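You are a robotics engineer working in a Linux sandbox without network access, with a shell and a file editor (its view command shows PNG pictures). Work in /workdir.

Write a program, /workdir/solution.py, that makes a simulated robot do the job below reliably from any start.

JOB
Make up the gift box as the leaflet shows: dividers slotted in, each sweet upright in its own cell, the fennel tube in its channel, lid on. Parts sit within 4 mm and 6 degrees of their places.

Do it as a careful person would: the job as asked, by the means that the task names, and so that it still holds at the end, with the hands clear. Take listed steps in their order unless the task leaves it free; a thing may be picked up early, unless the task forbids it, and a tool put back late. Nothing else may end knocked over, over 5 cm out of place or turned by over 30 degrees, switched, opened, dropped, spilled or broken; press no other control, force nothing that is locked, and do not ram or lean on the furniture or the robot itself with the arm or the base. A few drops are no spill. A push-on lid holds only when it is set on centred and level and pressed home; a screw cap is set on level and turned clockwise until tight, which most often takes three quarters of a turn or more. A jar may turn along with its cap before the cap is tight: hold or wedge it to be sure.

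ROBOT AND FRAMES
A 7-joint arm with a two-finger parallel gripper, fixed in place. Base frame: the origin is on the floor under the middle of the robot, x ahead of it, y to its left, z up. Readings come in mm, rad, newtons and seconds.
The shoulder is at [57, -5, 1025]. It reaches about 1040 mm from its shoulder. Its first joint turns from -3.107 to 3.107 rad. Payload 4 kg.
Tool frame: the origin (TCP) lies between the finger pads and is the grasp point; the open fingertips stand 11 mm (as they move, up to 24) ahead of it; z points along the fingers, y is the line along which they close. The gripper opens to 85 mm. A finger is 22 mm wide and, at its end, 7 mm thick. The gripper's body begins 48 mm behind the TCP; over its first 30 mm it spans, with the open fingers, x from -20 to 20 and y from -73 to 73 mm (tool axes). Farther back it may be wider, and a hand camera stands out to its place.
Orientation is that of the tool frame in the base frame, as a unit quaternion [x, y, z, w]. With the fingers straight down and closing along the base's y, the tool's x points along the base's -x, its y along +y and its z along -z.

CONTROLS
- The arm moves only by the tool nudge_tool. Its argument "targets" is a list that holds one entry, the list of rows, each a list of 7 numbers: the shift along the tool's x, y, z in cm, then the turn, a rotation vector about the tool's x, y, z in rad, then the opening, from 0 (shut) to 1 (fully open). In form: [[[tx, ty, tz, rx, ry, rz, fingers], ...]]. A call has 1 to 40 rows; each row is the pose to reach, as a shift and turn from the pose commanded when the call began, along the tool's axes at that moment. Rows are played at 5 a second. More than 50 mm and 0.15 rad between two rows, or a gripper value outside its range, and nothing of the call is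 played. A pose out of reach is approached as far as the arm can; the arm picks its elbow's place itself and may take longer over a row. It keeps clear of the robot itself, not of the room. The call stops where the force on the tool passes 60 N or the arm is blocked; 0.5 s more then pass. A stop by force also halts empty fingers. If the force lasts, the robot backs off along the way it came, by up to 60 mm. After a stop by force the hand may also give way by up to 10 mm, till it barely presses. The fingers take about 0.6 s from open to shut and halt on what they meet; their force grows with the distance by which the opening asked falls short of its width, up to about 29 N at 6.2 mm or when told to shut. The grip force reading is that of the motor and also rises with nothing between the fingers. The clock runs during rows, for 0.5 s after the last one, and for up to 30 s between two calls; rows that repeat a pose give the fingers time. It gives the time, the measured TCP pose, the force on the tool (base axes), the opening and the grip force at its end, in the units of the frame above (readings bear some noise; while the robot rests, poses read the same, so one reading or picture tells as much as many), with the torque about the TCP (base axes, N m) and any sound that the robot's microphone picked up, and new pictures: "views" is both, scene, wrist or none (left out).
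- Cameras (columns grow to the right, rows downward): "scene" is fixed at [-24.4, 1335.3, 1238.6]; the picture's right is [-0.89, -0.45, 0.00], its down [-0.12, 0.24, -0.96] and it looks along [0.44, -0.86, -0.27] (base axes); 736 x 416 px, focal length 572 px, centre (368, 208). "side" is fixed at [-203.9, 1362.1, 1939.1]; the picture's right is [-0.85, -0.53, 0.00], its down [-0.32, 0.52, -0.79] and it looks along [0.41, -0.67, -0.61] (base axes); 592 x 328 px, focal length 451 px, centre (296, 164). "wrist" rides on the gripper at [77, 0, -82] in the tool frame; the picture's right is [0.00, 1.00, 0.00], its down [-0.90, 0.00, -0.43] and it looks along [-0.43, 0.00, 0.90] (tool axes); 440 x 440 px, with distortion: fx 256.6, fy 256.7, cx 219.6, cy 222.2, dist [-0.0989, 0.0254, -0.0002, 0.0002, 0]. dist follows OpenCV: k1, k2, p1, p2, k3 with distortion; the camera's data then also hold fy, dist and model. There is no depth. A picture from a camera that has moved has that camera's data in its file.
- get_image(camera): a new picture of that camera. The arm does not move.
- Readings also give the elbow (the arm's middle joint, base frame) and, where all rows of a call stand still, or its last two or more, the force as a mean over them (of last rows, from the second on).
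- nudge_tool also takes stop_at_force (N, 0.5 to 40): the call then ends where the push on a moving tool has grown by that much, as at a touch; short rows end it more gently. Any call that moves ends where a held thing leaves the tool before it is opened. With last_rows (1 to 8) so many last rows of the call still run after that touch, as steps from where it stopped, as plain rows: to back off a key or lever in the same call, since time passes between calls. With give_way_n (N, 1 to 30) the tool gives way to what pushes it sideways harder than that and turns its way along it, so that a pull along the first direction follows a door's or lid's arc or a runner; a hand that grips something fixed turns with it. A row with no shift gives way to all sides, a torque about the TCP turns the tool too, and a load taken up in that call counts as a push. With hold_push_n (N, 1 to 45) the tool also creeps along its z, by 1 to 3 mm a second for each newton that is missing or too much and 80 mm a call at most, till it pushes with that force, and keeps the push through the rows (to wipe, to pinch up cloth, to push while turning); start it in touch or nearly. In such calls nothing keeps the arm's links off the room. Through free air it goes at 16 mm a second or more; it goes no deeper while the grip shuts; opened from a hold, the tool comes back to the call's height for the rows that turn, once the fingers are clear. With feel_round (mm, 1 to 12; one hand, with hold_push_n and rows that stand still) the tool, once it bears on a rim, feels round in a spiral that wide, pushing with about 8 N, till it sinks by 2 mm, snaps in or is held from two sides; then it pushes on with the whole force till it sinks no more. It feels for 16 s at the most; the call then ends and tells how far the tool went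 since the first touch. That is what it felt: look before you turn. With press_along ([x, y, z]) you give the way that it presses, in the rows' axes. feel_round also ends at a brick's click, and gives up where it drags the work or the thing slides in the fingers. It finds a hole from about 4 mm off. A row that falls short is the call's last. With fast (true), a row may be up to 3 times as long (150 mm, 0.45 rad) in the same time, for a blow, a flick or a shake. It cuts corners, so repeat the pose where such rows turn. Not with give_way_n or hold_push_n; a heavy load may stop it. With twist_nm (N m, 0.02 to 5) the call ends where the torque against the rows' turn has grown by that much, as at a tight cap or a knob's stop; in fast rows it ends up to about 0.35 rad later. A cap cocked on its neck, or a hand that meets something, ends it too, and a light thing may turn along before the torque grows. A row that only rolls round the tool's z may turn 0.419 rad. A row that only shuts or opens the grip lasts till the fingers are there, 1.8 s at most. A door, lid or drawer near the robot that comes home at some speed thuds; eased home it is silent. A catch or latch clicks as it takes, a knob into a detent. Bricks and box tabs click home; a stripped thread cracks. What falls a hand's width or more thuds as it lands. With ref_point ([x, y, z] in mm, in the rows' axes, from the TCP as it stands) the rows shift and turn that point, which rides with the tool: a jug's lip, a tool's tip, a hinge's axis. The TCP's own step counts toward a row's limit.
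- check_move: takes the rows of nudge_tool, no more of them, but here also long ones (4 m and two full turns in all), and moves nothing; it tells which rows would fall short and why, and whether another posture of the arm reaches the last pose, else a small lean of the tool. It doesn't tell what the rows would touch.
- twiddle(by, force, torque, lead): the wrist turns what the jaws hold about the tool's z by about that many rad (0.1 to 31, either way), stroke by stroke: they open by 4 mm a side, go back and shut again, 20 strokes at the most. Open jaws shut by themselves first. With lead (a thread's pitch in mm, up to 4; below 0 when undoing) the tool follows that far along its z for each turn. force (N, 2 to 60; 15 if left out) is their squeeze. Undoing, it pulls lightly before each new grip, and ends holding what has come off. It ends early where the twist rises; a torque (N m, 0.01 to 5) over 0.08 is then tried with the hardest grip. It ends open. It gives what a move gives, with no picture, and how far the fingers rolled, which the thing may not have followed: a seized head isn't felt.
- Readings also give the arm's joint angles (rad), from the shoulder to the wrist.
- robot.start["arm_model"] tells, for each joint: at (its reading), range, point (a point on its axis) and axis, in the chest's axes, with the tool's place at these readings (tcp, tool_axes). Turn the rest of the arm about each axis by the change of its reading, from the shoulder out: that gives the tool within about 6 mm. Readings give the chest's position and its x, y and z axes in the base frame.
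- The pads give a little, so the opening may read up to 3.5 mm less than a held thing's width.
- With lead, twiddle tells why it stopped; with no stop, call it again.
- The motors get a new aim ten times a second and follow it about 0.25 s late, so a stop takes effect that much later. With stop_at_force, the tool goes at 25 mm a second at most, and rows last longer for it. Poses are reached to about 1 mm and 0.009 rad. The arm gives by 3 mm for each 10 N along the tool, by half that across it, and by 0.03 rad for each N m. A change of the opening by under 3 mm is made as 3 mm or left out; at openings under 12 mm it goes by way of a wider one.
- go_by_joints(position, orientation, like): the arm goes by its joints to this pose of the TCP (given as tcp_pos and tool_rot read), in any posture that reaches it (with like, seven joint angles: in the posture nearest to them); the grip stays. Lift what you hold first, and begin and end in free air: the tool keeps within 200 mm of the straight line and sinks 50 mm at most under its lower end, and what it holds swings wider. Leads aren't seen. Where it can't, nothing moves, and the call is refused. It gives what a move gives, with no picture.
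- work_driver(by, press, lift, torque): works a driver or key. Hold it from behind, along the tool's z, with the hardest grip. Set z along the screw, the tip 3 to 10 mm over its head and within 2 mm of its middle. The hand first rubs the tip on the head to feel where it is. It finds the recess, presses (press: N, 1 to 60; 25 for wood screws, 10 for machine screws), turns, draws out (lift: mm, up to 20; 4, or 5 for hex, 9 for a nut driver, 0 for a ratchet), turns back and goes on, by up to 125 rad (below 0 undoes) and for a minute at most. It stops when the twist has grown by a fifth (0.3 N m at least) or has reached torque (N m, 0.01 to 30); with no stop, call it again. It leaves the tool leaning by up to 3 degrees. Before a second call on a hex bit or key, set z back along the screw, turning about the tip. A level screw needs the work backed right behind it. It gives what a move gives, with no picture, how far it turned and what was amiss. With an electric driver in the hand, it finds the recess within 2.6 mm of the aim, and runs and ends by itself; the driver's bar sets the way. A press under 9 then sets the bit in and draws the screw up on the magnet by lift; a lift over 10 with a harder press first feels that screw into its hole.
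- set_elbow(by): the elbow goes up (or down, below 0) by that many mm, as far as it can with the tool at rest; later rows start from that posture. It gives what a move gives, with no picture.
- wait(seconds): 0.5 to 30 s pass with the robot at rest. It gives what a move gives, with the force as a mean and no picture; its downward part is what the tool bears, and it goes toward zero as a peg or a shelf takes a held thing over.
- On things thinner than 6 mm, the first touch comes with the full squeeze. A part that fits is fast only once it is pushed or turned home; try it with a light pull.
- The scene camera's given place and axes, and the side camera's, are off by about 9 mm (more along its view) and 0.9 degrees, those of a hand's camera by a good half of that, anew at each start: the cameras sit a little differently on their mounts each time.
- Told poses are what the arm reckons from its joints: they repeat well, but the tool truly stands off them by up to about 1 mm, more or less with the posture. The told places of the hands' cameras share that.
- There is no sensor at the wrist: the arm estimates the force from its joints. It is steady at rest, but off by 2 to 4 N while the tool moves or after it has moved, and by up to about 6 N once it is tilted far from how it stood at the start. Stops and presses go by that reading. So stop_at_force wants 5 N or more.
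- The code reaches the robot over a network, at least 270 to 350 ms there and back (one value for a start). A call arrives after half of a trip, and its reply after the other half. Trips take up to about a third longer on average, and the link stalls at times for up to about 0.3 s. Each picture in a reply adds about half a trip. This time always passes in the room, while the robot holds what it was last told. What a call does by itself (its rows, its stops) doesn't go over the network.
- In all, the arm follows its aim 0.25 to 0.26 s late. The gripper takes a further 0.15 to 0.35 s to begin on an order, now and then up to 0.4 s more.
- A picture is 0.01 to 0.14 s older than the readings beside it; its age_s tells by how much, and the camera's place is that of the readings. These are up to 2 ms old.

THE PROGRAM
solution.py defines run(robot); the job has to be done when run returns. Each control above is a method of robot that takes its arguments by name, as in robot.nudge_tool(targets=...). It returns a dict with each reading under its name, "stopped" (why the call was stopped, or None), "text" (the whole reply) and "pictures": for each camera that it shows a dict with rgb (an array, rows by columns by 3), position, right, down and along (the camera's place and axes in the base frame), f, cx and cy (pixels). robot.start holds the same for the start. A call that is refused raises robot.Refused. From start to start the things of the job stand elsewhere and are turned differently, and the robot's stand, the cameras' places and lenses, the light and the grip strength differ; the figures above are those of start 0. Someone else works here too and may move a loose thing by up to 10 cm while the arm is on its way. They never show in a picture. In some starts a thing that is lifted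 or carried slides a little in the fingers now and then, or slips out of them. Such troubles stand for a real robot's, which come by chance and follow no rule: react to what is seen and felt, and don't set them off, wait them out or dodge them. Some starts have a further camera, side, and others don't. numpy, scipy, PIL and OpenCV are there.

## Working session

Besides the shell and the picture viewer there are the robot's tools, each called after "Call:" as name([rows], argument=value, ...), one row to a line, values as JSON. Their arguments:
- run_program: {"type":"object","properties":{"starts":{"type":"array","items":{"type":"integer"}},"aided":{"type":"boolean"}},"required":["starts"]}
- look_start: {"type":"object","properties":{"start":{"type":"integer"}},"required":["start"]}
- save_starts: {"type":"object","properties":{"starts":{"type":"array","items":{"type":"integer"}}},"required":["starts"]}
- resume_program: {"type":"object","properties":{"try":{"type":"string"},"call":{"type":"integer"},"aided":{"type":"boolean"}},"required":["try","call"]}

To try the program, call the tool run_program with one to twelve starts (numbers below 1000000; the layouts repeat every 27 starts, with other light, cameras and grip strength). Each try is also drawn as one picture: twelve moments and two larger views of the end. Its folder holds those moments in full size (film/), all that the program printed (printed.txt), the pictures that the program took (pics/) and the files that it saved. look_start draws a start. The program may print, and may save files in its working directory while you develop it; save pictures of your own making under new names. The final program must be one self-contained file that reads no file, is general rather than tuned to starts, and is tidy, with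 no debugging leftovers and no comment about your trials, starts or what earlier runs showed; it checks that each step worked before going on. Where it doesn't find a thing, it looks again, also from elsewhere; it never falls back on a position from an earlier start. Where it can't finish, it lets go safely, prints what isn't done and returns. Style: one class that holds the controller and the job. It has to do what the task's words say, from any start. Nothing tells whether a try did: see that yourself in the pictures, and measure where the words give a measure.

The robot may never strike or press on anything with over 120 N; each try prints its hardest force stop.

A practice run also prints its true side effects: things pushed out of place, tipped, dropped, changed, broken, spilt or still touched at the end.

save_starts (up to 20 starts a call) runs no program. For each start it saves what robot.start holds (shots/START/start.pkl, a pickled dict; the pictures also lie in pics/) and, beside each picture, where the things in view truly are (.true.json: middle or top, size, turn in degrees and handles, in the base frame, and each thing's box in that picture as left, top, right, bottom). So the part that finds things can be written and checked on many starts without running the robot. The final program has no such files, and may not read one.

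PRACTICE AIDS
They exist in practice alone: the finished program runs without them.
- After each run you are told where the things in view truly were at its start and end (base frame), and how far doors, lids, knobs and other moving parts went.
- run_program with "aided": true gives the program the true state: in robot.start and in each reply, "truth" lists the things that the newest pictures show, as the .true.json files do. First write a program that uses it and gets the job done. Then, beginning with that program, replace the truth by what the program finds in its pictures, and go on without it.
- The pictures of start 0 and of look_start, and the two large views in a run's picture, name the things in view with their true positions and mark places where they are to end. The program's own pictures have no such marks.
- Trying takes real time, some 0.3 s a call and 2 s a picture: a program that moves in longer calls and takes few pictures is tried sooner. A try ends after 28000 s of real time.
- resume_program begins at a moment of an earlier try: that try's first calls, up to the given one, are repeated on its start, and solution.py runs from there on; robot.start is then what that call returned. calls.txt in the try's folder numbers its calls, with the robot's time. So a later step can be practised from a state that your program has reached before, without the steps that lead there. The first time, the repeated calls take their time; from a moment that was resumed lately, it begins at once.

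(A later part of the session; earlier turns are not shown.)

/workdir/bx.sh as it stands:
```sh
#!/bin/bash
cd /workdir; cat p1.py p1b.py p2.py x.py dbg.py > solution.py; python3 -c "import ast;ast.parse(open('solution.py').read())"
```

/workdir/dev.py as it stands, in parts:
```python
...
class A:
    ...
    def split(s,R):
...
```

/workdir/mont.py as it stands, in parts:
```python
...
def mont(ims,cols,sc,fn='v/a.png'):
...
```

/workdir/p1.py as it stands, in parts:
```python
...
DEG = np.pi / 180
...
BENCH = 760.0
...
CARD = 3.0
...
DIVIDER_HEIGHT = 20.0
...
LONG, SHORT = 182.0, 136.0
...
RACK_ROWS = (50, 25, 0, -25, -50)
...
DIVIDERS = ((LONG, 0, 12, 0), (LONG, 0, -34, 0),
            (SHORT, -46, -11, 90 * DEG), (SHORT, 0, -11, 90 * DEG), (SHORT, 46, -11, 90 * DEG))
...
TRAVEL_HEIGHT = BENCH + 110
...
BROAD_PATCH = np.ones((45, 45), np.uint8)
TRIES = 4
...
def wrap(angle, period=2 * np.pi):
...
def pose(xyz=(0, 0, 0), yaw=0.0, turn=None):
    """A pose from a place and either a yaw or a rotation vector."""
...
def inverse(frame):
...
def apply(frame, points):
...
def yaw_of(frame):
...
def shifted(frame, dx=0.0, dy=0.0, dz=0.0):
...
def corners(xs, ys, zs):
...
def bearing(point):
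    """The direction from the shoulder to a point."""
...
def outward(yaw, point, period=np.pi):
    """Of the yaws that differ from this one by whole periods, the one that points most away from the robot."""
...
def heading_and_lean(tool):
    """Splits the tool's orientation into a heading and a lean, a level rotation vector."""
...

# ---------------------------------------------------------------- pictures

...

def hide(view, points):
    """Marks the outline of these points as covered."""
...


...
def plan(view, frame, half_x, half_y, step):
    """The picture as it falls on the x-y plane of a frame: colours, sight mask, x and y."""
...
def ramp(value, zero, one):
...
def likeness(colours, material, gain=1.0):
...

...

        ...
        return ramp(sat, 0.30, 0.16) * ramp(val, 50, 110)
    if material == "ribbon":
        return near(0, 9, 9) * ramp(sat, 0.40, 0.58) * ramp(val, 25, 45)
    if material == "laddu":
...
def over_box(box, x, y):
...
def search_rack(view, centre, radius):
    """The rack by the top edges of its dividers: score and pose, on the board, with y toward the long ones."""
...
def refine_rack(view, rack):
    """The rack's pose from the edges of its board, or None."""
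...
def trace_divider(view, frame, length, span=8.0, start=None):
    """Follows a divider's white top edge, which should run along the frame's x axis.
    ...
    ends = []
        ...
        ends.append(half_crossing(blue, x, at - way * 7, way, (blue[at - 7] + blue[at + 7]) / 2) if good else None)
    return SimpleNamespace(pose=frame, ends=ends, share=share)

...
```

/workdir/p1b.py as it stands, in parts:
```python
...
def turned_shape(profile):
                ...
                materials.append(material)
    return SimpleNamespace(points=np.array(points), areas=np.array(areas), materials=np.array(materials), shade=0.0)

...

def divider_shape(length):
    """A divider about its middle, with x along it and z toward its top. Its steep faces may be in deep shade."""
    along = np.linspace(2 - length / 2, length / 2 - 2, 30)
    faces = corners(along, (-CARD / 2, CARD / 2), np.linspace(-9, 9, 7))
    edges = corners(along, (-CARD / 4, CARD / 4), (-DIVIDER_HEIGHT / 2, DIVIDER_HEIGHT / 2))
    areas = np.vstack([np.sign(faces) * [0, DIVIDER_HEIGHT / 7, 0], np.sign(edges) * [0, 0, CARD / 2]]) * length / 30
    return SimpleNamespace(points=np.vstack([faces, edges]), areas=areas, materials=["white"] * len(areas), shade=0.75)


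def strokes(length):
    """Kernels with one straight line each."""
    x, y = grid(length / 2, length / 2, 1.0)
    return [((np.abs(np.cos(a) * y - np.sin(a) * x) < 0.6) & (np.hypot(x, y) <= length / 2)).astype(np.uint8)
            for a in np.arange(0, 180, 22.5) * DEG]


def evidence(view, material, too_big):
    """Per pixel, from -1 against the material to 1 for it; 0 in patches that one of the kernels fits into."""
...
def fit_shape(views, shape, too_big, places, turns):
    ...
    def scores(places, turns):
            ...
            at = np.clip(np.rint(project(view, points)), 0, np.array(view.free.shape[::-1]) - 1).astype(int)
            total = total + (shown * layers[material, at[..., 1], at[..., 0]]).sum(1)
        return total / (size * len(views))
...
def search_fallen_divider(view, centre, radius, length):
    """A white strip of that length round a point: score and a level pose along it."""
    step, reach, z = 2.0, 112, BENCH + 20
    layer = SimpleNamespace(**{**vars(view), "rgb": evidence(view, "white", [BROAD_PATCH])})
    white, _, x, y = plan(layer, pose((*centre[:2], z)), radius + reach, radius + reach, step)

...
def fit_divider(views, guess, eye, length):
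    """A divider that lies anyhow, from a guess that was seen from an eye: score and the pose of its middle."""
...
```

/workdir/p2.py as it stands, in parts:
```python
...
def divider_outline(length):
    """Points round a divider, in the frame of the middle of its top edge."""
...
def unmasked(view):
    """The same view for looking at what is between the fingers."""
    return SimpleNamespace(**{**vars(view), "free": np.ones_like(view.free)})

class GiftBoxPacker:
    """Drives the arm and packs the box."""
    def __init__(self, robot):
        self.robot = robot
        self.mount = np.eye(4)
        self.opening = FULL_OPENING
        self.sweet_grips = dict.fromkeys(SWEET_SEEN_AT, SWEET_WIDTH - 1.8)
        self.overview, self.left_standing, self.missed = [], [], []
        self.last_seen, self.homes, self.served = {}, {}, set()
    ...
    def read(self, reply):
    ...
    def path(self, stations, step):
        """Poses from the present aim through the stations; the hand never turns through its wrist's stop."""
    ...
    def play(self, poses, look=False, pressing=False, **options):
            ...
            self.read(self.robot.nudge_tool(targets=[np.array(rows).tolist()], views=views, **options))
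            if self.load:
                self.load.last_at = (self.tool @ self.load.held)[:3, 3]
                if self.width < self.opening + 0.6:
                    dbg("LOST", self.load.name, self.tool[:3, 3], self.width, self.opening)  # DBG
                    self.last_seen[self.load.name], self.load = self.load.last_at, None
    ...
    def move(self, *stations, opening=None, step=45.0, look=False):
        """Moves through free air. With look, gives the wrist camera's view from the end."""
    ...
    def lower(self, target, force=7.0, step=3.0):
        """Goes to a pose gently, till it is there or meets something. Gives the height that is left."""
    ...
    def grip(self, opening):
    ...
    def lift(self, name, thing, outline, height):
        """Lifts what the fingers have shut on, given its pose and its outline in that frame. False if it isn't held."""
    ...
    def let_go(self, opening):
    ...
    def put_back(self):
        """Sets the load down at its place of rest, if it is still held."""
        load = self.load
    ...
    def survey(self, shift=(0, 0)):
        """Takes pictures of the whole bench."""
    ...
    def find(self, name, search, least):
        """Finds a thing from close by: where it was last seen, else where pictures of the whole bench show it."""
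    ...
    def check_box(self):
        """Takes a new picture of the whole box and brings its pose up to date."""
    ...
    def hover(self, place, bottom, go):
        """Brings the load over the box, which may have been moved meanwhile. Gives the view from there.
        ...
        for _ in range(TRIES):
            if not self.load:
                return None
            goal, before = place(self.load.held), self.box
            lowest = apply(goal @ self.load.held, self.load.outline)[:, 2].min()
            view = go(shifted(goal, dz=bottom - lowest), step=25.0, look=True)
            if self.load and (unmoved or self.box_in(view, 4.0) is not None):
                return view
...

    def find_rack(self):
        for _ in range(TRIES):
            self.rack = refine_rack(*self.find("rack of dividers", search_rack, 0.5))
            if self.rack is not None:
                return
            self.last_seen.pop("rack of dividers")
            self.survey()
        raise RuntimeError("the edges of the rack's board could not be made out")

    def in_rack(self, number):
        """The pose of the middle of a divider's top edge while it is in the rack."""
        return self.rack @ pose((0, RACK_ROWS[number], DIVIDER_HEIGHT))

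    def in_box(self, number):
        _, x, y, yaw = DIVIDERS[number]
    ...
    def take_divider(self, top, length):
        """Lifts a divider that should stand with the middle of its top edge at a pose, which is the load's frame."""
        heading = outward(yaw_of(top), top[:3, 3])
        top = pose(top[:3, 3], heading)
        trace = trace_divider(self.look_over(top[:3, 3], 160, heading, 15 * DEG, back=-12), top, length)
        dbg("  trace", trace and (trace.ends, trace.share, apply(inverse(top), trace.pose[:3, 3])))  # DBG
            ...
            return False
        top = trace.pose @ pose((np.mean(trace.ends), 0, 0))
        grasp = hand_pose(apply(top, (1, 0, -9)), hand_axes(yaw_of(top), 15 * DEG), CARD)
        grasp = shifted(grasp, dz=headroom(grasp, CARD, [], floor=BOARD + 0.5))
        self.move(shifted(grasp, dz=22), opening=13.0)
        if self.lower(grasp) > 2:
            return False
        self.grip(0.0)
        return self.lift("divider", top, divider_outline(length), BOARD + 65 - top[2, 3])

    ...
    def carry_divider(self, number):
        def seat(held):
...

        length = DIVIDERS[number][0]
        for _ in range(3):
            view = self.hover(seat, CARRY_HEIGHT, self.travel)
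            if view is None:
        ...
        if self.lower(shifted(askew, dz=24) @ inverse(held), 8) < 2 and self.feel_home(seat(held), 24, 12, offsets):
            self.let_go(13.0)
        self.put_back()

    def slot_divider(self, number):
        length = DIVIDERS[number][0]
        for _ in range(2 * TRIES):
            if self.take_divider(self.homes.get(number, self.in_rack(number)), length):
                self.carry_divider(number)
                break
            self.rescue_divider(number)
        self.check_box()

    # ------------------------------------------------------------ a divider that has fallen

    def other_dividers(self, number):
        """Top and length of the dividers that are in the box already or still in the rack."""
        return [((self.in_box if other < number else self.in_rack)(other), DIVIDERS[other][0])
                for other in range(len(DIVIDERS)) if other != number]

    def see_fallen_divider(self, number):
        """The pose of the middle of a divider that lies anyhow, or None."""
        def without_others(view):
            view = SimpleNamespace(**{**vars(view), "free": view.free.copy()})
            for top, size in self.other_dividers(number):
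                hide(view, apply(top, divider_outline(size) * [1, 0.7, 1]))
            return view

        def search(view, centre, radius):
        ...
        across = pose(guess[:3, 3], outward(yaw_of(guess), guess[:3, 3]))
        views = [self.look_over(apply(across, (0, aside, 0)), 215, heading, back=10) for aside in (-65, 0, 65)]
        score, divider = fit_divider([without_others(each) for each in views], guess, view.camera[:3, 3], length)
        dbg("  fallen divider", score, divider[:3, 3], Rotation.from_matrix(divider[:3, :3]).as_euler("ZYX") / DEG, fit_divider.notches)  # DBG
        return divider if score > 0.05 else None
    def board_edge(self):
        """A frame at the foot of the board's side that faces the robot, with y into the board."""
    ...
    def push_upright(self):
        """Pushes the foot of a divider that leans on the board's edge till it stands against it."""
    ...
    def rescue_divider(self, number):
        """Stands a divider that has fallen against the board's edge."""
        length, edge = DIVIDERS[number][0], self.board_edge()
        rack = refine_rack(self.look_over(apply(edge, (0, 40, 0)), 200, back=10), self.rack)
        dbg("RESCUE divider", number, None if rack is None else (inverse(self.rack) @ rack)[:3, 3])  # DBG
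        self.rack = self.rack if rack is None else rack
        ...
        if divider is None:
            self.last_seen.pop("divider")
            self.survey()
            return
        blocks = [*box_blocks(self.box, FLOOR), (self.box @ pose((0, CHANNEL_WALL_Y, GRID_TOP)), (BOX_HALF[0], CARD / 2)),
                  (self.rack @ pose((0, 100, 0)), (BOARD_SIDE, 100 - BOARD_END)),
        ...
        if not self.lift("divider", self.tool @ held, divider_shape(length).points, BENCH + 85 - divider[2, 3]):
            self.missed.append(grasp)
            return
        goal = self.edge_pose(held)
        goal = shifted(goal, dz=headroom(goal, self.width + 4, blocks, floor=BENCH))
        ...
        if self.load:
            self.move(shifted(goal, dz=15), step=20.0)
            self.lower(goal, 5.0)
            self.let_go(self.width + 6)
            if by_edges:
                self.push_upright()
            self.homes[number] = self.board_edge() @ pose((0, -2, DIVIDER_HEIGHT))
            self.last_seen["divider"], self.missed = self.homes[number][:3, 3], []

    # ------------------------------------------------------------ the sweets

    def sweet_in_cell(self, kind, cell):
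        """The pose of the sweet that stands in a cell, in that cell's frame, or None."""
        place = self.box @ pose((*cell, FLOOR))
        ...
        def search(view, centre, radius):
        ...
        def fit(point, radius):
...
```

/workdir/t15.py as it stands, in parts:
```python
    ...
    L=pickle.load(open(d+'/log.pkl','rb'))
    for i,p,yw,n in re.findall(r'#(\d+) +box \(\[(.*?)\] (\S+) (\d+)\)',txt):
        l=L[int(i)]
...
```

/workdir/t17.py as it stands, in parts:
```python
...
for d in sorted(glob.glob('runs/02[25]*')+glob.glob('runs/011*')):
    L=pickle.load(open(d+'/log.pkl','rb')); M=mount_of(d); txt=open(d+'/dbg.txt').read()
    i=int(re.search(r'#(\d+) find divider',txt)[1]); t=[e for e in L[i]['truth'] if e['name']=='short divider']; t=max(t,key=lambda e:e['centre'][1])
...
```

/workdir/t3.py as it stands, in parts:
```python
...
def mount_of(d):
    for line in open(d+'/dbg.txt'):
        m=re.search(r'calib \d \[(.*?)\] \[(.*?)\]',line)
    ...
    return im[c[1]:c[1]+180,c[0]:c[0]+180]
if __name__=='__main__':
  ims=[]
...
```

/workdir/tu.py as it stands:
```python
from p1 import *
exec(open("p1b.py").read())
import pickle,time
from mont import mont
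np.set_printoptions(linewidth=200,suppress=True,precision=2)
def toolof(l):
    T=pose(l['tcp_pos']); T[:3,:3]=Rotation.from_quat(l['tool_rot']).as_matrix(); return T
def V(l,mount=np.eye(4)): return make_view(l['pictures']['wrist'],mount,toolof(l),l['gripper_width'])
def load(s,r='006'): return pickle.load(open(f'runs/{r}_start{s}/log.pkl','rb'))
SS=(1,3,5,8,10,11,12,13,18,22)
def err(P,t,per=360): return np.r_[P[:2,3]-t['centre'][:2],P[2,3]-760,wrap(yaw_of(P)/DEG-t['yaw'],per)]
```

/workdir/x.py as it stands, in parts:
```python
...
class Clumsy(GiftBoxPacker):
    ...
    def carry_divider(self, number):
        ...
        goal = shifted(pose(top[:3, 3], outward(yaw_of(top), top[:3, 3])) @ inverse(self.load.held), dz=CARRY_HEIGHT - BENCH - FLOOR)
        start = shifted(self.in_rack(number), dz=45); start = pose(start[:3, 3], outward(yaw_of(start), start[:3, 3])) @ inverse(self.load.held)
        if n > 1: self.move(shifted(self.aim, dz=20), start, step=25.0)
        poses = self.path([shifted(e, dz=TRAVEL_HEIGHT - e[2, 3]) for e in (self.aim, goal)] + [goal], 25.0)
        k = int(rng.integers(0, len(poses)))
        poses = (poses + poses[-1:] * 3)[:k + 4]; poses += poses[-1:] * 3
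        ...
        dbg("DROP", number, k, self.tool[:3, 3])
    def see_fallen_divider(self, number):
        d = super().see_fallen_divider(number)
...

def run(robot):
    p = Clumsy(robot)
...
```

View /workdir/v/a.png

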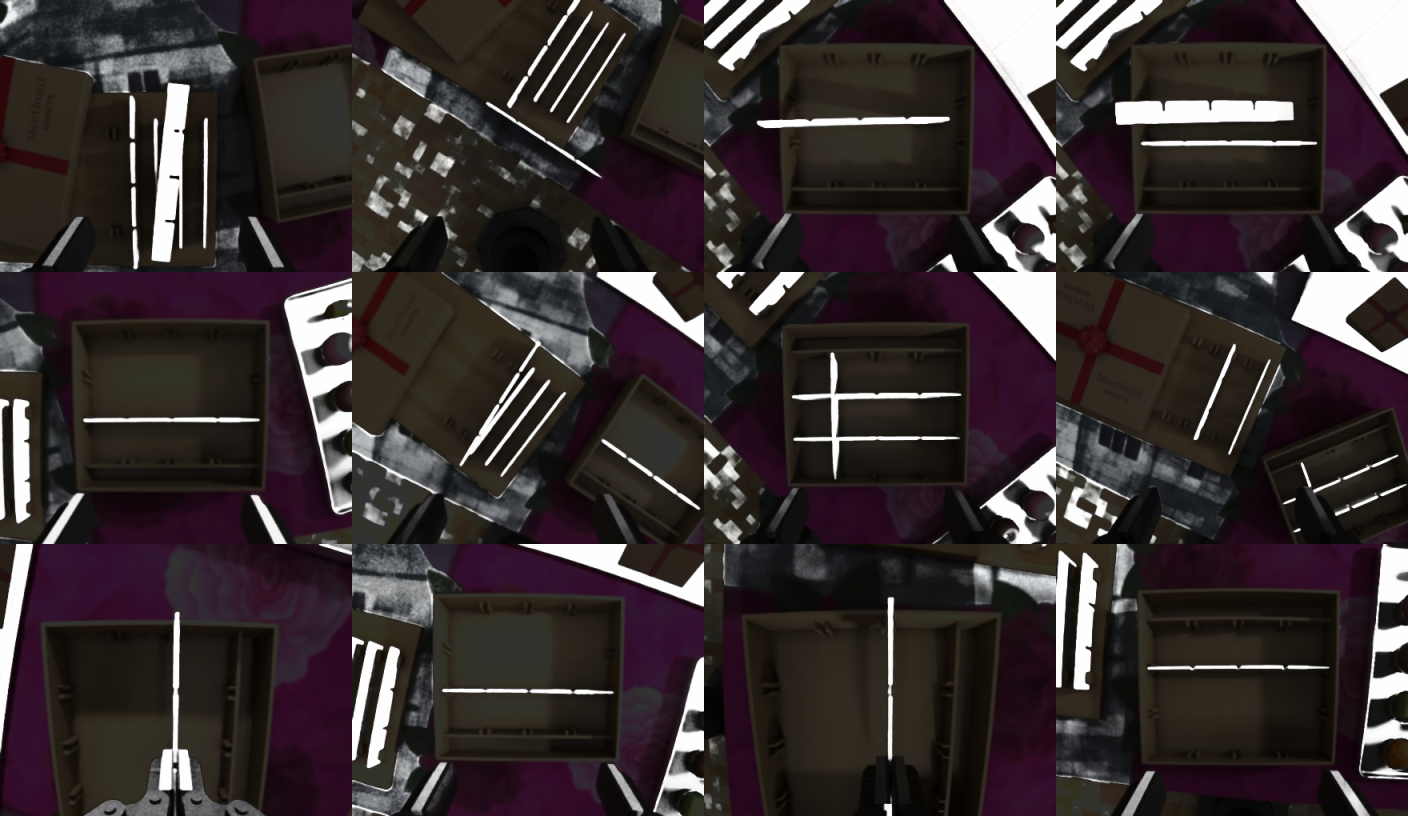

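```bash
cd /workdir && python3 - <<'E'
s=open('p1.py').read()
s=s.replace('''    if material == "ribbon":
''','''    if material == "divider":  # in colours scaled to make its lit edge 200
        bluish = (colours[..., 2] + 1) / (colours[..., 0] + 1)
        return ramp(sat, 0.2, 0.1) * ramp(val, 130, 200) * ramp(bluish, 1.10, 1.04)
    if material == "ribbon":
''')
s=s.replace('''def hide(view, points):''','''def altered(view, **changes):
    return SimpleNamespace(**{**vars(view), **changes})


def hide(view, points):''')
s=s.replace('''    return SimpleNamespace(pose=frame, ends=ends, share=share)''','''    return SimpleNamespace(pose=frame, ends=ends, share=share, colour=np.median(colours[2:-2, seen], axis=(0, 1)))''')
open('p1.py','w').write(s)
s=open('p1b.py').read()
s=s.replace('''materials=["white"] * len(areas), shade=0.75)''','''materials=["divider"] * len(areas), shade=0.75)''')
s=s.replace('''    layer = SimpleNamespace(**{**vars(view), "rgb": evidence(view, "white", [BROAD_PATCH])})
''','''    layer = altered(view, rgb=evidence(view, "divider", [BROAD_PATCH]))
''')
open('p1b.py','w').write(s)
s=open('p2.py').read()
s=s.replace('''    return SimpleNamespace(**{**vars(view), "free": np.ones_like(view.free)})''','''    return altered(view, free=np.ones_like(view.free))''')
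s=s.replace('''            view = SimpleNamespace(**{**vars(view), "free": view.free.copy()})
            for top, size in self.other_dividers(number):
                hide(view, apply(top, divider_outline(size) * [1, 0.7, 1]))
''','''            view = altered(view, rgb=view.rgb * 200 / self.white, free=view.free.copy())
            for top, size in self.other_dividers(number):
                hide(view, apply(top, divider_outline(size) * [1, 0.7, 0.25]))
''')
s=s.replace('''        top = trace.pose @ pose((np.mean(trace.ends), 0, 0))
''','''        top, self.white = trace.pose @ pose((np.mean(trace.ends), 0, 0)), trace.colour
''')
s=s.replace('''        self.mount = np.eye(4)
''','''        self.mount = np.eye(4)
        self.white = np.full(3, 175.0, np.float32)
''')
open('p2.py','w').write(s)
E
cat > t19.py <<'E'
from t3 import *
exec(open('p2.py').read())
def dbg(*a): pass
def cases(d):
    L=pickle.load(open(d+'/log.pkl','rb')); M=mount_of(d); txt=open(d+'/dbg.txt').read().splitlines()
    p=GiftBoxPacker.__new__(GiftBoxPacker); p.white=None
    for n,line in enumerate(txt):
        i=int(line.split()[0][1:]) if line[0]=='#' else 0
        if 'find rack' in line: v=V(L[i],M); p.rack=refine_rack(v,search_rack(v,v.camera[:3,3],160)[1]); p.white=trace_divider(V(L[i+1],M),p.in_rack(0),LONG).colour
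        m=re.search(r' box \(\[(.*?)\] (\S+)',line)
        if m: p.box=pose((*np.array(m[1].split(),float)[:2],BENCH),float(m[2])*DEG)
        if 'RESCUE divider' in line: number=int(line.split()[3])
        if 'fallen divider' in line:
            pics=[j for j in range(i+1) if 'wrist' in (L[j].get('pictures') or {})][-4:]
            yield p,number,i,[V(L[j],M) for j in pics],txt[n+1].split('truth')[-1]
def wo(p,number,view):
    view=altered(view, rgb=view.rgb*200/p.white, free=view.free.copy())
    for top,size in p.other_dividers(number): hide(view, apply(top, divider_outline(size)*[1,0.7,0.25]))
    return view
if __name__=='__main__':
    last=None
    for d in sys.argv[1:]:
      for p,number,i,vs,truth in cases('runs/'+d):
        if truth==last: continue
        last=truth; ln=DIVIDERS[number][0]; vs=[wo(p,number,v) for v in vs]; t0=time.time()
        sc,g=search_fallen_divider(vs[0],vs[0].camera[:3,3]+40*pose(yaw=bearing(vs[0].camera[:3,3]))[:3,0],160,ln)
        s2,P=fit_divider(vs[1:],g,vs[0].camera[:3,3],ln)
        print(i,number,'%.2f'%sc,g[:2,3].round(),'%.2f'%s2,P[:3,3].round(1),(Rotation.from_matrix(P[:3,:3]).as_euler('ZYX')/DEG).round(1),np.round(fit_divider.notches,2),truth.replace('.00',''),'%.0fs'%(time.time()-t0))
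E
python3 t19.py 026_start19
```

```text
25 0 1.38 [579. 262.] 1.29 [582.1 256.6 788.6] [-5.6 -0.8 88.5] [0.9  0.01]  (((580 257 789) -6 90)) 4s
46 0 1.13 [471. 233.] 0.12 [470.7 230.6 769.5] [89.8  1.9 -3.2] [0.6  0.12]  (((469 230 770) 90 0)) 4s
190 0 1.11 [470. 239.] 0.09 [469.5 231.6 774.3] [90.5  2.   2.2] [0.66 0.12]  (((468 230 770) 90 0)) 4s
379 0 1.24 [465. 238.] 0.79 [456.8 230.1 754. ] [ 89.9  -2.8 -83.9] [0.32 0.01]  (((457 230 761) 90 90)) 4s
```

```bash
cd /workdir && python3 - <<'E'
s=open('p1b.py').read()
a=s.index("def divider_shape"); b=s.index("def strokes")
s=s[:a]+'''def divider_shape(length):
    """A divider about its middle, with x along it and z toward its top.

    Its steep faces may be in deep shade. A fringe of points just outside it counts the other way round.
    """
    along = np.r_[-length / 2 - 2, np.linspace(1 - length / 2, length / 2 - 1, 24), length / 2 + 2]
    faces = corners(along, (-1.5, 1.5), (-11.5, *np.linspace(-9, 9, 7), 11.5))
    edges = corners(along, (-3, -0.7, 0.7, 3), (-10, 10))
    points = np.vstack([faces, edges])
    areas = np.vstack([np.sign(faces) * [0, DIVIDER_HEIGHT / 7, 0], np.sign(edges) * [0, 0, CARD / 2]]) * length / 24
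    inside = np.all(np.abs(points) <= np.array([length, CARD, DIVIDER_HEIGHT]) / 2, axis=1)
    return SimpleNamespace(points=points, areas=areas, materials=["divider"] * len(points),
                           weights=np.where(inside, 1.0, -0.5), shade=0.75)


'''+s[b:]
s=s.replace("return SimpleNamespace(points=np.array(points), areas=np.array(areas), materials=np.array(materials), shade=0.0)","return SimpleNamespace(points=np.array(points), areas=np.array(areas), materials=materials, weights=1.0, shade=0.0)")
s=s.replace("(shown * layers[material","(shown * shape.weights * layers[material")
open('p1b.py','w').write(s)
E
python3 t19.py 026_start19;  python3 mont.py runs/026_start19 "[377,378,379]" 3 1.0
```

```text
25 0 1.38 [579. 262.] 1.02 [580.7 256.4 788.8] [-5.9  1.1 90. ] [0.01 0.91]  (((580 257 789) -6 90)) 4s
46 0 1.13 [471. 233.] 0.13 [470.8 235.7 767.6] [ 90.    0.3 178.5] [-0.38  0.12]  (((469 230 770) 90 0)) 4s
190 0 1.11 [470. 239.] 0.10 [469.9 229.4 770.5] [90.1  0.9 -1.6] [0.62 0.12]  (((468 230 770) 90 0)) 4s
379 0 1.24 [465. 238.] 0.60 [457.4 228.3 759.2] [ 90.2   0.5 -82.6] [0.83 0.01]  (((457 230 761) 90 90)) 4s
[377, 378, 379]
```

View /workdir/v/a.png

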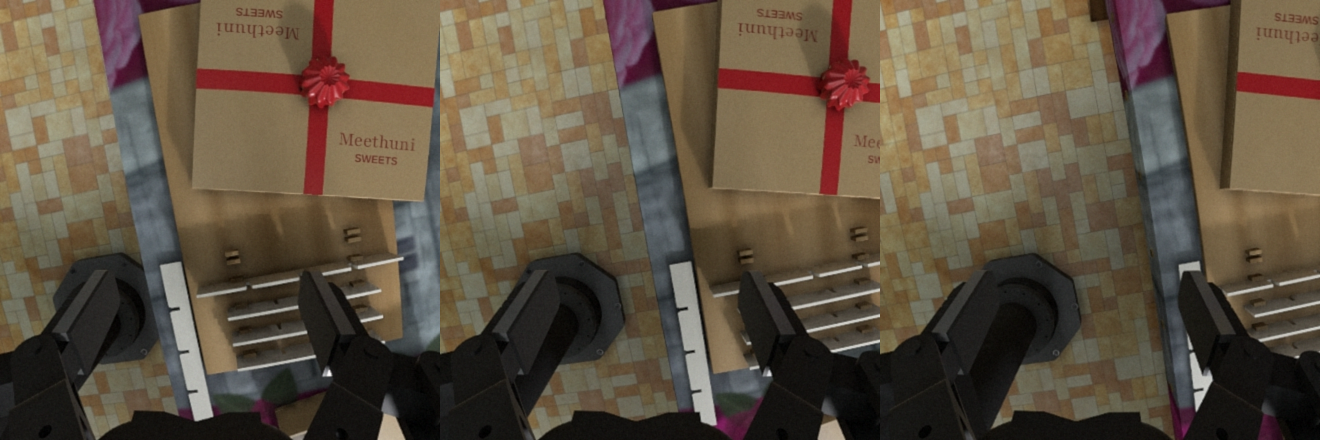

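```bash
cd /workdir && sed -i 's/215, heading, back=10) for aside/215, heading, back=28) for aside/' p2.py && ./bx.sh && cat > dv.sh <<'E'
#!/bin/bash
grep -E "DROP|fallen divider|truth|divider plan|gripped|LOST|Error|!!|trace None|trace \(\(.*None" runs/$1/dbg.txt | sed 's/\.00//g; s/  */ /g; s/fallen divider/fit/; s/divider plan/plan/' | cut -c1-125
E
chmod +x dv.sh
```

```text
(no output)
```

Call:
run_program(starts=[19], aided=true)

```text
start 19: the program ran to its end; ended at 1127 s after 375 calls; force stops 0; side effects: none; picture: runs/027_start19/film.png
truly, at the start (base frame, mm): open gift box middle [630.0, 67.0, 777.0], turned 100.0 degrees; long divider middle [570.0, 320.0, 778.0], turned 0.0 degrees; long divider middle [570.0, 295.0, 778.0], turned 0.0 degrees; short divider middle [570.0, 270.0, 778.0], turned 0.0 degrees; short divider middle [570.0, 245.0, 778.0], turned 0.0 degrees; short divider middle [570.0, 220.0, 778.0], turned 0.0 degrees; gift box lid middle [608.0, 448.0, 786.0], turned -13.0 degrees; orange laddu middle [496.0, -132.0, 778.0], turned -82.0 degrees; orange laddu middle [505.0, -195.0, 778.0], turned -82.0 degrees; orange laddu middle [514.0, -259.0, 778.0], turned -82.0 degrees; pistachio barfi middle [548.0, -125.0, 778.0], turned -82.0 degrees; pistachio barfi middle [557.0, -188.0, 778.0], turned -82.0 degrees; pistachio barfi middle [566.0, -252.0, 778.0], turned -82.0 degrees; brown peda middle [599.0, -118.0, 778.0], turned -82.0 degrees; brown peda middle [608.0, -181.0, 778.0], turned -82.0 degrees; brown peda middle [617.0, -244.0, 778.0], turned -82.0 degrees
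truly, at the end (base frame, mm): open gift box middle [630.0, 67.0, 777.0], turned 100.0 degrees; long divider middle [568.0, 307.0, 775.0], turned 0.0 degrees; long divider middle [564.0, 297.0, 778.0], turned 0.0 degrees; short divider middle [570.0, 272.0, 778.0], turned 0.0 degrees; short divider middle [570.0, 247.0, 778.0], turned 0.0 degrees; short divider middle [570.0, 222.0, 778.0], turned 0.0 degrees; gift box lid middle [608.0, 450.0, 786.0], turned -13.0 degrees; orange laddu middle [496.0, -132.0, 778.0], turned -82.0 degrees; orange laddu middle [505.0, -195.0, 778.0], turned -82.0 degrees; orange laddu middle [514.0, -259.0, 778.0], turned -82.0 degrees; pistachio barfi middle [548.0, -125.0, 778.0], turned -82.0 degrees; pistachio barfi middle [557.0, -188.0, 778.0], turned -82.0 degrees; pistachio barfi middle [566.0, -252.0, 778.0], turned -82.0 degrees; brown peda middle [599.0, -118.0, 778.0], turned -82.0 degrees; brown peda middle [608.0, -181.0, 778.0], turned -82.0 degrees; brown peda middle [617.0, -244.0, 778.0], turned -82.0 degrees
EXC
```

```bash
cd /workdir && ./dv.sh 027_start19 | head -90
```

```text
#17 DROP 0 2 [585.4 223.6 870.3]
#19 trace ((None None) 0.12 [-0. 1.65 0. ])
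#25 fit 0.79 [571.21 302.07 769.9 ] [-0.14 -0.87 84.53] (0.78 -0.01)
#25 truth (((571 304 775) 0 57))
#25 plan (6.04 False 3 0 0 0 3 30.95 57.26)
#28 gripped 18 0.70
#29 LOST divider [570.9 304.3 870.1] 18 17.50
#30 trace ((None None) 0.10 [0. 2.58 0. ])
#36 fit 0.81 [571.72 302.06 771.12] [ 0.17 0.36 85.87] (0.82 -0.02)
#36 truth (((571 304 775) 0 57))
#36 plan (5.48 False 3 -81 0 0 0.70 34.96 66.02)
#39 gripped 18 1.20
#40 LOST divider [491. 303.6 868. ] 17.30 17.50
#41 trace ((None None) 0.10 [0. 2.57 0. ])
#47 fit 0.82 [571.2 301.79 770.51] [ 0.33 0.57 83.33] (0.78 -0)
#47 truth (((571 304 775) 0 57))
#47 plan (9.60 False 3 0 0 0 2.77 30.39 57.27)
#50 gripped 17.50 0.70
#51 LOST divider [571.5 304.2 869.7] 17.30 17.50
#52 trace ((None None) 0.12 [0. 2.94 0. ])
#58 fit 0.81 [570.8 302.09 771.01] [-0. -0.43 83.53] (0.81 -0.02)
#58 truth (((570 304 775) 0 57))
#58 plan (6.65 False 3 64.80 0 0 1.68 27.92 51.25)
#61 gripped 17.50 1
#62 LOST divider [635.5 305.7 875.3] 17.50 17.50
#63 trace ((None None) 0.10 [0. 2.56 0. ])
#69 fit 0.80 [571.15 302.45 770.6 ] [ 0.23 0.43 86.15] (0.76 -0.02)
#69 truth (((570 304 775) 0 57))
#69 plan (8.25 False 3 -16.20 12 0 3.64 31.14 59.38)
#72 gripped 18 0.40
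#73 LOST divider [550.2 303.2 870. ] 18 17.50
#74 trace ((None None) 0.12 [-0. 2.53 0. ])
#80 fit 0.76 [570.95 302.17 771.1 ] [ 0.23 1.15 84.11] (0.76 -0.02)
#80 truth (((570 305 775) 0 57))
#80 plan (8.87 False 3 -81 0 0 0.38 34.96 65.98)
#83 gripped 18 0.90
#84 LOST divider [490.4 303.6 869. ] 18 17.50
#85 trace ((None None) 0.10 [0. 2.96 0. ])
#91 fit 0.74 [571.63 302.57 770.65] [ 0.46 0.96 82.99] (0.76 -0.03)
#91 truth (((570 305 775) 0 57))
#91 plan (13.54 False 3 0 0 12 2 29.97 57.24)
#94 gripped 18 0.10
#95 LOST divider [571.8 300. 868.7] 18 17.50
#96 trace ((None None) 0.12 [0. 2.76 0. ])
#102 fit 0.79 [571.22 302.55 771.02] [-0.16 0.56 81.4 ] (0.75 -0.02)
#102 truth (((570 305 775) 0 57))
#102 plan (11.88 False 3 64.80 0 12 1.56 27.72 51.26)
#105 gripped 18 0.40
#106 LOST divider [636.6 300.6 872.2] 18 17.50
#108 trace ((None None) 0.12 [0. 2.96 0. ])
#114 fit 0.80 [570.57 302.98 770.84] [ 0.44 0.21 83. ] (0.77 -0.02)
#114 truth (((570 305 775) 0 57))
#114 plan (12.77 False 3 -16.20 12 0 4.83 149.82 124.79)
#117 gripped 17.50 1
#118 LOST divider [591.9 305.3 870.9] 17.30 17.50
#119 trace ((None None) 0.10 [0. 2.61 0. ])
#125 fit 0.76 [570.97 303.2 770.07] [ 0.15 0.4 82.88] (0.77 -0.03)
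#125 truth (((570 305 775) 0 57))
#125 plan (15.71 False 3 -16.20 12 0 5.36 31.05 59.37)
#128 gripped 18.50 0.60
#129 LOST divider [550.1 305.8 871.5] 18 17.50
#130 trace ((None None) 0.10 [-0. 2.43 0. ])
#136 fit 0.76 [570.75 303.34 770.89] [ 0.27 0.29 83.22] (0.79 -0.02)
#136 truth (((570 305 775) 0 57))
#136 plan (15.41 False 3 -64.80 0 0 2.05 34.13 64.06)
#139 gripped 17.50 1.50
#140 LOST divider [505.9 306. 875.4] 17.30 17.50
#141 trace ((None None) 0.12 [-0. 2.45 0. ])
#147 fit 0.77 [570.76 303.09 770.79] [ 0.17 -0.18 83.3 ] (0.77 -0.01)
#147 truth (((570 305 775) 0 57))
#147 plan (15.74 False 3 64.80 0 0 2.22 27.83 51.22)
#150 gripped 18 1.50
#151 LOST divider [635.2 307. 875.3] 17.50 17.50
#152 trace ((None None) 0.12 [0. 2.5 0. ])
#158 fit 0.83 [570.55 303.16 770.86] [ 0.19 -0.44 83.89] (0.78 -0.02)
#158 truth (((570 305 775) 0 57))
#158 plan (15.44 False 3 -16.20 12 0 4.18 149.64 124.88)
#161 gripped 18 0.70
#162 LOST divider [591.6 305.5 871. ] 17.50 17.50
#163 trace ((None None) 0.12 [-0. 2.39 0. ])
#169 fit 0.72 [570.35 303.2 770.87] [ 0.45 0.26 85.05] (0.76 -0.03)
#169 truth (((570 305 775) 0 57))
#169 plan (15.49 False 3 0 0 0 1.72 30.40 57.18)
#172 gripped 18.50 0.40
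#173 LOST divider [570.8 305.6 869.3] 18 17.50
#174 trace ((None None) 0.10 [0. 2.99 0. ])
#180 fit 0.75 [571.45 303.38 770.17] [ 0.12 0.85 83.82] (0.80 -0.02)
#180 truth (((570 306 775) 0 57))
#180 plan (18.38 False 3 -16.20 12 0 4.70 31.11 59.33)
#183 gripped 18 1.30
```

```bash
cd /workdir && cat > t20.py <<'E'
from t19 import *
ims=[]
want=eval(sys.argv[2])
for p,number,i,vs,truth in cases('runs/'+sys.argv[1]):
    if i not in want: continue
    ln=DIVIDERS[number][0]; ws=[wo(p,number,v) for v in vs]
    sc,g=search_fallen_divider(ws[0],ws[0].camera[:3,3]+40*pose(yaw=bearing(ws[0].camera[:3,3]))[:3,0],160,ln)
    s2,P=fit_divider(ws[1:],g,ws[0].camera[:3,3],ln); print(i,P[:3,3],truth)
    for v,w in zip(vs[1:],ws[1:]):
        F=pose(P[:3,3],yaw_of(P)); 
        im=np.clip(plan(v,F,105,32,0.5)[0]*1.25,0,255).astype(np.uint8).copy()
        e=(plan(altered(w,rgb=evidence(w,'divider',[BROAD_PATCH])+1),F,105,32,0.5)[0]*120).clip(0,255).astype(np.uint8); e=np.dstack([e]*3).copy()
        c=apply(P,corners((-ln/2,ln/2),(-1.5,1.5),(-10,10))); eye=v.camera[:3,3]; c=eye+(c-eye)*((P[2,3]-eye[2])/(c[:,2]-eye[2]))[:,None]
        q=(apply(inverse(F),c)[:,:2]*2+[210,64]).round().astype(np.int32); cv2.polylines(e,[cv2.convexHull(q)],True,(255,0,0))
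        ims.append(np.vstack([im,e]))
mont(ims,3,1.0)
E
python3 t20.py 027_start19 "[25]"
```

```text
25 [570.79 302.73 769.79]  (((571.00 304.00 775.00) 0.00 57))
```

View /workdir/v/a.png

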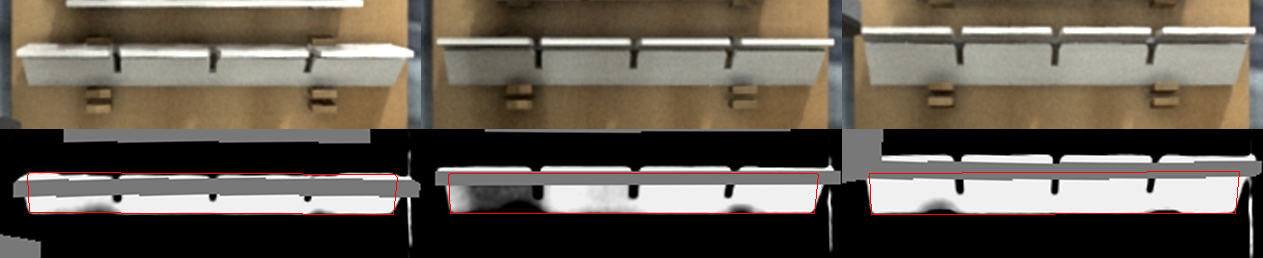

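```bash
cd /workdir && python3 - <<'E'
s=open('p2.py').read()
a=s.index("    def find_rack("); b=s.index("    def in_box(")
s=s[:a]+'''    def find_rack(self):
        for _ in range(TRIES):
            self.rack = refine_rack(*self.find("rack of dividers", search_rack, 0.5))
            if self.rack is not None:
                self.spares = [(self.rack @ pose((0, row, DIVIDER_HEIGHT)), length)
                               for row, (length, *_) in zip(RACK_ROWS, DIVIDERS)]
                return
            self.last_seen.pop("rack of dividers")
            self.survey()
        raise RuntimeError("the edges of the rack's board could not be made out")

'''+s[b:]
s=s.replace("self.overview, self.left_standing, self.missed = [], [], []","self.overview, self.spares, self.left_standing, self.missed = [], [], [], []")
s=s.replace('''        if self.lower(grasp) > 2:
            return False
        self.grip(0.0)
        return self.lift("divider"''','''        if self.lower(grasp) > 7:
            return False
        self.grip(0.0)
        return self.lift("divider"''')
s=s.replace('''        length = DIVIDERS[number][0]
        for _ in range(3):
            view = self.hover(seat''','''        # Carried crosswise, a divider that slips lies on top of the rack and doesn't jam between its rows.
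        length, top = DIVIDERS[number][0], self.aim @ self.load.held
        turn = np.copysign(35 * DEG, wrap(heading_and_lean(seat(self.load.held))[0] - heading_and_lean(self.aim)[0]))
        self.move(shifted(top @ pose(yaw=turn) @ inverse(self.load.held), dz=TRAVEL_HEIGHT - self.aim[2, 3]))
        for _ in range(3):
            view = self.hover(seat''')
s=s.replace('''            self.let_go(13.0)
        self.put_back()

''','''            self.let_go(13.0)
        elif self.put_back():
            self.spares.append((self.lifted.origin, length))

''')
s=s.replace('''        """Sets the load down at its place of rest, if it is still held."""''','''        """Sets the load down at its place of rest. False if it is no longer held."""''')
s=s.replace('''        if self.load:
            self.lower(load.rest)
            self.let_go(load.width + 9)
''','''        if not self.load:
            return False
        self.lower(load.rest)
        self.let_go(load.width + 9)
        return True
''')
a=s.index("    def slot_divider("); b=s.index("    def see_fallen_divider(")
s=s[:a]+'''    def slot_divider(self, number):
        """Slots in a divider. One that isn't where it should stand is fetched first, unless the others hem it in."""
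        length = DIVIDERS[number][0]
        needed = sum(other == length for other, *_ in DIVIDERS[number:])
        for _ in range(2 * TRIES):
            if sum(other == length for _, other in self.spares) < needed:
                if not self.rescue_divider(number) and over_box(self.box, *self.last_seen.get("divider", (0, 0))[:2]):
                    continue
            index = next((index for index, (_, other) in enumerate(self.spares) if other == length), None)
            if index is not None and self.take_divider(*self.spares.pop(index)):
                self.carry_divider(number)
                break
        self.check_box()

    # ------------------------------------------------------------ a divider that has fallen

    def other_dividers(self, number):
        """Top and length of the dividers that are in the box already or stand ready."""
        return [(self.in_box(other), DIVIDERS[other][0]) for other in range(number)] + self.spares

'''+s[b:]
s=s.replace("for aside in (-65, 0, 65)]","for aside in (-90, 0, 90)]")
s=s.replace('''        """Stands a divider that has fallen against the board's edge."""''','''        """Stands a divider that has fallen against the board's edge. False if it doesn't get there."""''')
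s=s.replace('''            self.last_seen.pop("divider")
            self.survey()
            return
''','''            self.last_seen.pop("divider")
            self.survey()
            return False
''')
s=s.replace('''            self.missed.append(grasp)
            return
''','''            self.missed.append(grasp)
            return False
''')
a=s.index("        if self.load:\n            self.move(shifted(goal, dz=15)"); b=s.index("    # ------------------------------------------------------------ the sweets")
s=s[:a]+'''        self.move(shifted(goal, dz=15), step=20.0)
        if not self.load:
            return False
        self.lower(goal, 5.0)
        self.let_go(self.width + 6)
        if by_edges:
            self.push_upright()
        self.spares.insert(0, (self.board_edge() @ pose((0, -2, DIVIDER_HEIGHT)), length))
        self.last_seen["divider"], self.missed = edge[:3, 3], []
        return True

'''+s[b:]
s=s.replace('''        heading = outward(yaw_of(top), top[:3, 3])
        top = pose(top[:3, 3], heading)
        trace =''','''        heading = outward(yaw_of(top), top[:3, 3])
        top, self.last_seen["divider"] = pose(top[:3, 3], heading), top[:3, 3]
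        trace =''')
open('p2.py','w').write(s)
s=open('x.py').read()
a=s.index("        start = shifted(self.in_rack"); b=s.index("        k = int(")
s=s[:a]+'''        start = self.rack @ pose((0, RACK_ROWS[number], 65)); start = pose(start[:3, 3], outward(yaw_of(start), start[:3, 3])) @ inverse(self.load.held)
        if n > 1: self.move(shifted(self.aim, dz=20), start, step=25.0)
        turn = np.copysign(35 * DEG, wrap(heading_and_lean(goal)[0] - heading_and_lean(self.aim)[0]))
        turned = self.aim @ self.load.held @ pose(yaw=turn) @ inverse(self.load.held)
        poses = self.path([shifted(e, dz=TRAVEL_HEIGHT - e[2, 3]) for e in (turned, goal)] + [goal], 25.0)
'''+s[b:]
open('x.py','w').write(s)
s=open('t19.py').read()
s=s.replace("p.in_rack(0)","p.rack@pose((0,50,20))").replace("        if 'RESCUE divider' in line: number=int(line.split()[3])\n","        if 'RESCUE divider' in line: number=int(line.split()[3]); p.spares=[(pose(e[:3],e[3]),e[4]) for e in eval(line.split('spares')[1])]\n")
open('t19.py','w').write(s)
s=open('p2.py').read()
s=s.replace('''(inverse(self.rack) @ rack)[:3, 3])  # DBG''','''(inverse(self.rack) @ rack)[:3, 3], "spares", str([[*top[:3, 3].tolist(), float(yaw_of(top)), size] for top, size in self.spares]))  # DBG''')
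open('p2.py','w').write(s)
E
sed -i 's/range(2 \* TRIES):\n            if sum/X/' p2.py; sed -i 's/^def run(robot):/TRIES = 3\ndef run(robot):/' x.py; ./bx.sh
cat > dv.py <<'E'
import re,sys,numpy as np
for d in sys.argv[1:]:
    print(d); o=''
    for l in open('runs/'+d+'/dbg.txt'):
        l=l.replace('.00','')
        if 'DROP' in l: o+='\n'+' '.join(l.split()[:4])
        elif 'fallen divider' in l:
            v=[float(x) for x in re.findall(r'-?\d+\.?\d*',l.split('divider')[1])]; fit=v; o+='\n   %s fit %.2f [%.0f %.0f %.0f] ypr %.0f %.0f %.0f'%(l.split()[0],*v[:7])
        elif 'truth' in l:
            v=[float(x) for x in re.findall(r'-?\d+\.?\d*',l.split('truth')[1])]
            if len(v)>=5:
                v=min(np.reshape(v,(-1,5)),key=lambda e:np.linalg.norm(e[:3]-fit[1:4])); o+=' err %s t%d'%((np.array(fit[1:4])-v[:3]).round().astype(int),v[4])
        elif 'divider plan' in l: o+=' plan '+' '.join(x.split('.')[0] if i not in (0,6) else x[:4] for i,x in enumerate(l.split('(')[1].split()[:7]) if i!=1)
        elif 'gripped' in l: o+=' w'+l.split()[2]
        elif 'LOST' in l: o+=' LOST'
        elif '  trace' in l: o+=' T-' if 'None' in l else ' T+'
        elif 'Error' in l or ' !! ' in l: o+=' '+l.strip()[:70]
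        elif 'slide' in l: o+=' SLIDE'
    print(o)
E
```

```text
(no output)
```

Call:
run_program(starts=[19,21], aided=true)

```text
start 19: the program ran to its end; ended at 594 s after 192 calls; force stops 0; side effects: none; picture: runs/028_start19/film.png
truly, at the start (base frame, mm): open gift box middle [630.0, 67.0, 777.0], turned 100.0 degrees; long divider middle [570.0, 320.0, 778.0], turned 0.0 degrees; long divider middle [570.0, 295.0, 778.0], turned 0.0 degrees; short divider middle [570.0, 270.0, 778.0], turned 0.0 degrees; short divider middle [570.0, 245.0, 778.0], turned 0.0 degrees; short divider middle [570.0, 220.0, 778.0], turned 0.0 degrees; gift box lid middle [608.0, 448.0, 786.0], turned -13.0 degrees; orange laddu middle [496.0, -132.0, 778.0], turned -82.0 degrees; orange laddu middle [505.0, -195.0, 778.0], turned -82.0 degrees; orange laddu middle [514.0, -259.0, 778.0], turned -82.0 degrees; pistachio barfi middle [548.0, -125.0, 778.0], turned -82.0 degrees; pistachio barfi middle [557.0, -188.0, 778.0], turned -82.0 degrees; pistachio barfi middle [566.0, -252.0, 778.0], turned -82.0 degrees; brown peda middle [599.0, -118.0, 778.0], turned -82.0 degrees; brown peda middle [608.0, -181.0, 778.0], turned -82.0 degrees; brown peda middle [617.0, -244.0, 778.0], turned -82.0 degrees
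truly, at the end (base frame, mm): open gift box middle [630.0, 67.0, 777.0], turned 100.0 degrees; long divider middle [467.0, 266.0, 761.0], turned -85.0 degrees; long divider middle [491.0, 264.0, 769.0], turned 91.0 degrees; short divider middle [583.0, 273.0, 778.0], turned 2.0 degrees; short divider middle [584.0, 248.0, 778.0], turned 2.0 degrees; short divider middle [585.0, 223.0, 778.0], turned 2.0 degrees; gift box lid middle [615.0, 452.0, 786.0], turned -11.0 degrees; orange laddu middle [496.0, -132.0, 778.0], turned -82.0 degrees; orange laddu middle [505.0, -195.0, 778.0], turned -82.0 degrees; orange laddu middle [514.0, -259.0, 778.0], turned -82.0 degrees; pistachio barfi middle [548.0, -125.0, 778.0], turned -82.0 degrees; pistachio barfi middle [557.0, -188.0, 778.0], turned -82.0 degrees; pistachio barfi middle [566.0, -252.0, 778.0], turned -82.0 degrees; brown peda middle [599.0, -118.0, 778.0], turned -82.0 degrees; brown peda middle [608.0, -181.0, 778.0], turned -82.0 degrees; brown peda middle [617.0, -244.0, 778.0], turned -82.0 degrees
EXC

start 21: the program ran to its end; ended at 905 s after 343 calls; force stops 0; side effects: none; picture: runs/028_start21/film.png
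truly, at the start (base frame, mm): open gift box middle [595.0, 83.0, 777.0], turned -42.0 degrees; long divider middle [629.0, 355.0, 778.0], turned 3.0 degrees; long divider middle [630.0, 330.0, 778.0], turned 3.0 degrees; short divider middle [631.0, 305.0, 778.0], turned 3.0 degrees; short divider middle [632.0, 280.0, 778.0], turned 3.0 degrees; short divider middle [634.0, 255.0, 778.0], turned 3.0 degrees; gift box lid middle [623.0, 478.0, 786.0], turned -87.0 degrees; orange laddu middle [507.0, -122.0, 778.0], turned -93.0 degrees; orange laddu middle [503.0, -186.0, 778.0], turned -93.0 degrees; orange laddu middle [499.0, -250.0, 778.0], turned -93.0 degrees; pistachio barfi middle [558.0, -125.0, 778.0], turned -93.0 degrees; pistachio barfi middle [555.0, -189.0, 778.0], turned -93.0 degrees; pistachio barfi middle [551.0, -253.0, 778.0], turned -93.0 degrees; brown peda middle [610.0, -128.0, 778.0], turned -93.0 degrees; brown peda middle [607.0, -192.0, 778.0], turned -93.0 degrees; brown peda middle [603.0, -256.0, 778.0], turned -93.0 degrees
truly, at the end (base frame, mm): open gift box middle [595.0, 83.0, 777.0], turned -42.0 degrees; long divider middle [603.0, 91.0, 774.0], turned 138.0 degrees; long divider middle [572.0, 57.0, 774.0], turned -42.0 degrees; short divider middle [553.0, 105.0, 774.0], turned 48.0 degrees; short divider middle [588.0, 74.0, 774.0], turned -132.0 degrees; short divider middle [622.0, 44.0, 774.0], turned 48.0 degrees; gift box lid middle [623.0, 479.0, 786.0], turned -83.0 degrees; orange laddu middle [507.0, -122.0, 778.0], turned -93.0 degrees; orange laddu middle [503.0, -186.0, 778.0], turned -93.0 degrees; orange laddu middle [499.0, -250.0, 778.0], turned -93.0 degrees; pistachio barfi middle [558.0, -125.0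, 778.0], turned -93.0 degrees; pistachio barfi middle [555.0, -189.0, 778.0], turned -93.0 degrees; pistachio barfi middle [551.0, -253.0, 778.0], turned -93.0 degrees; brown peda middle [610.0, -128.0, 778.0], turned -93.0 degrees; brown peda middle [607.0, -192.0, 778.0], turned -93.0 degrees; brown peda middle [603.0, -256.0, 778.0], turned -93.0 degrees
```

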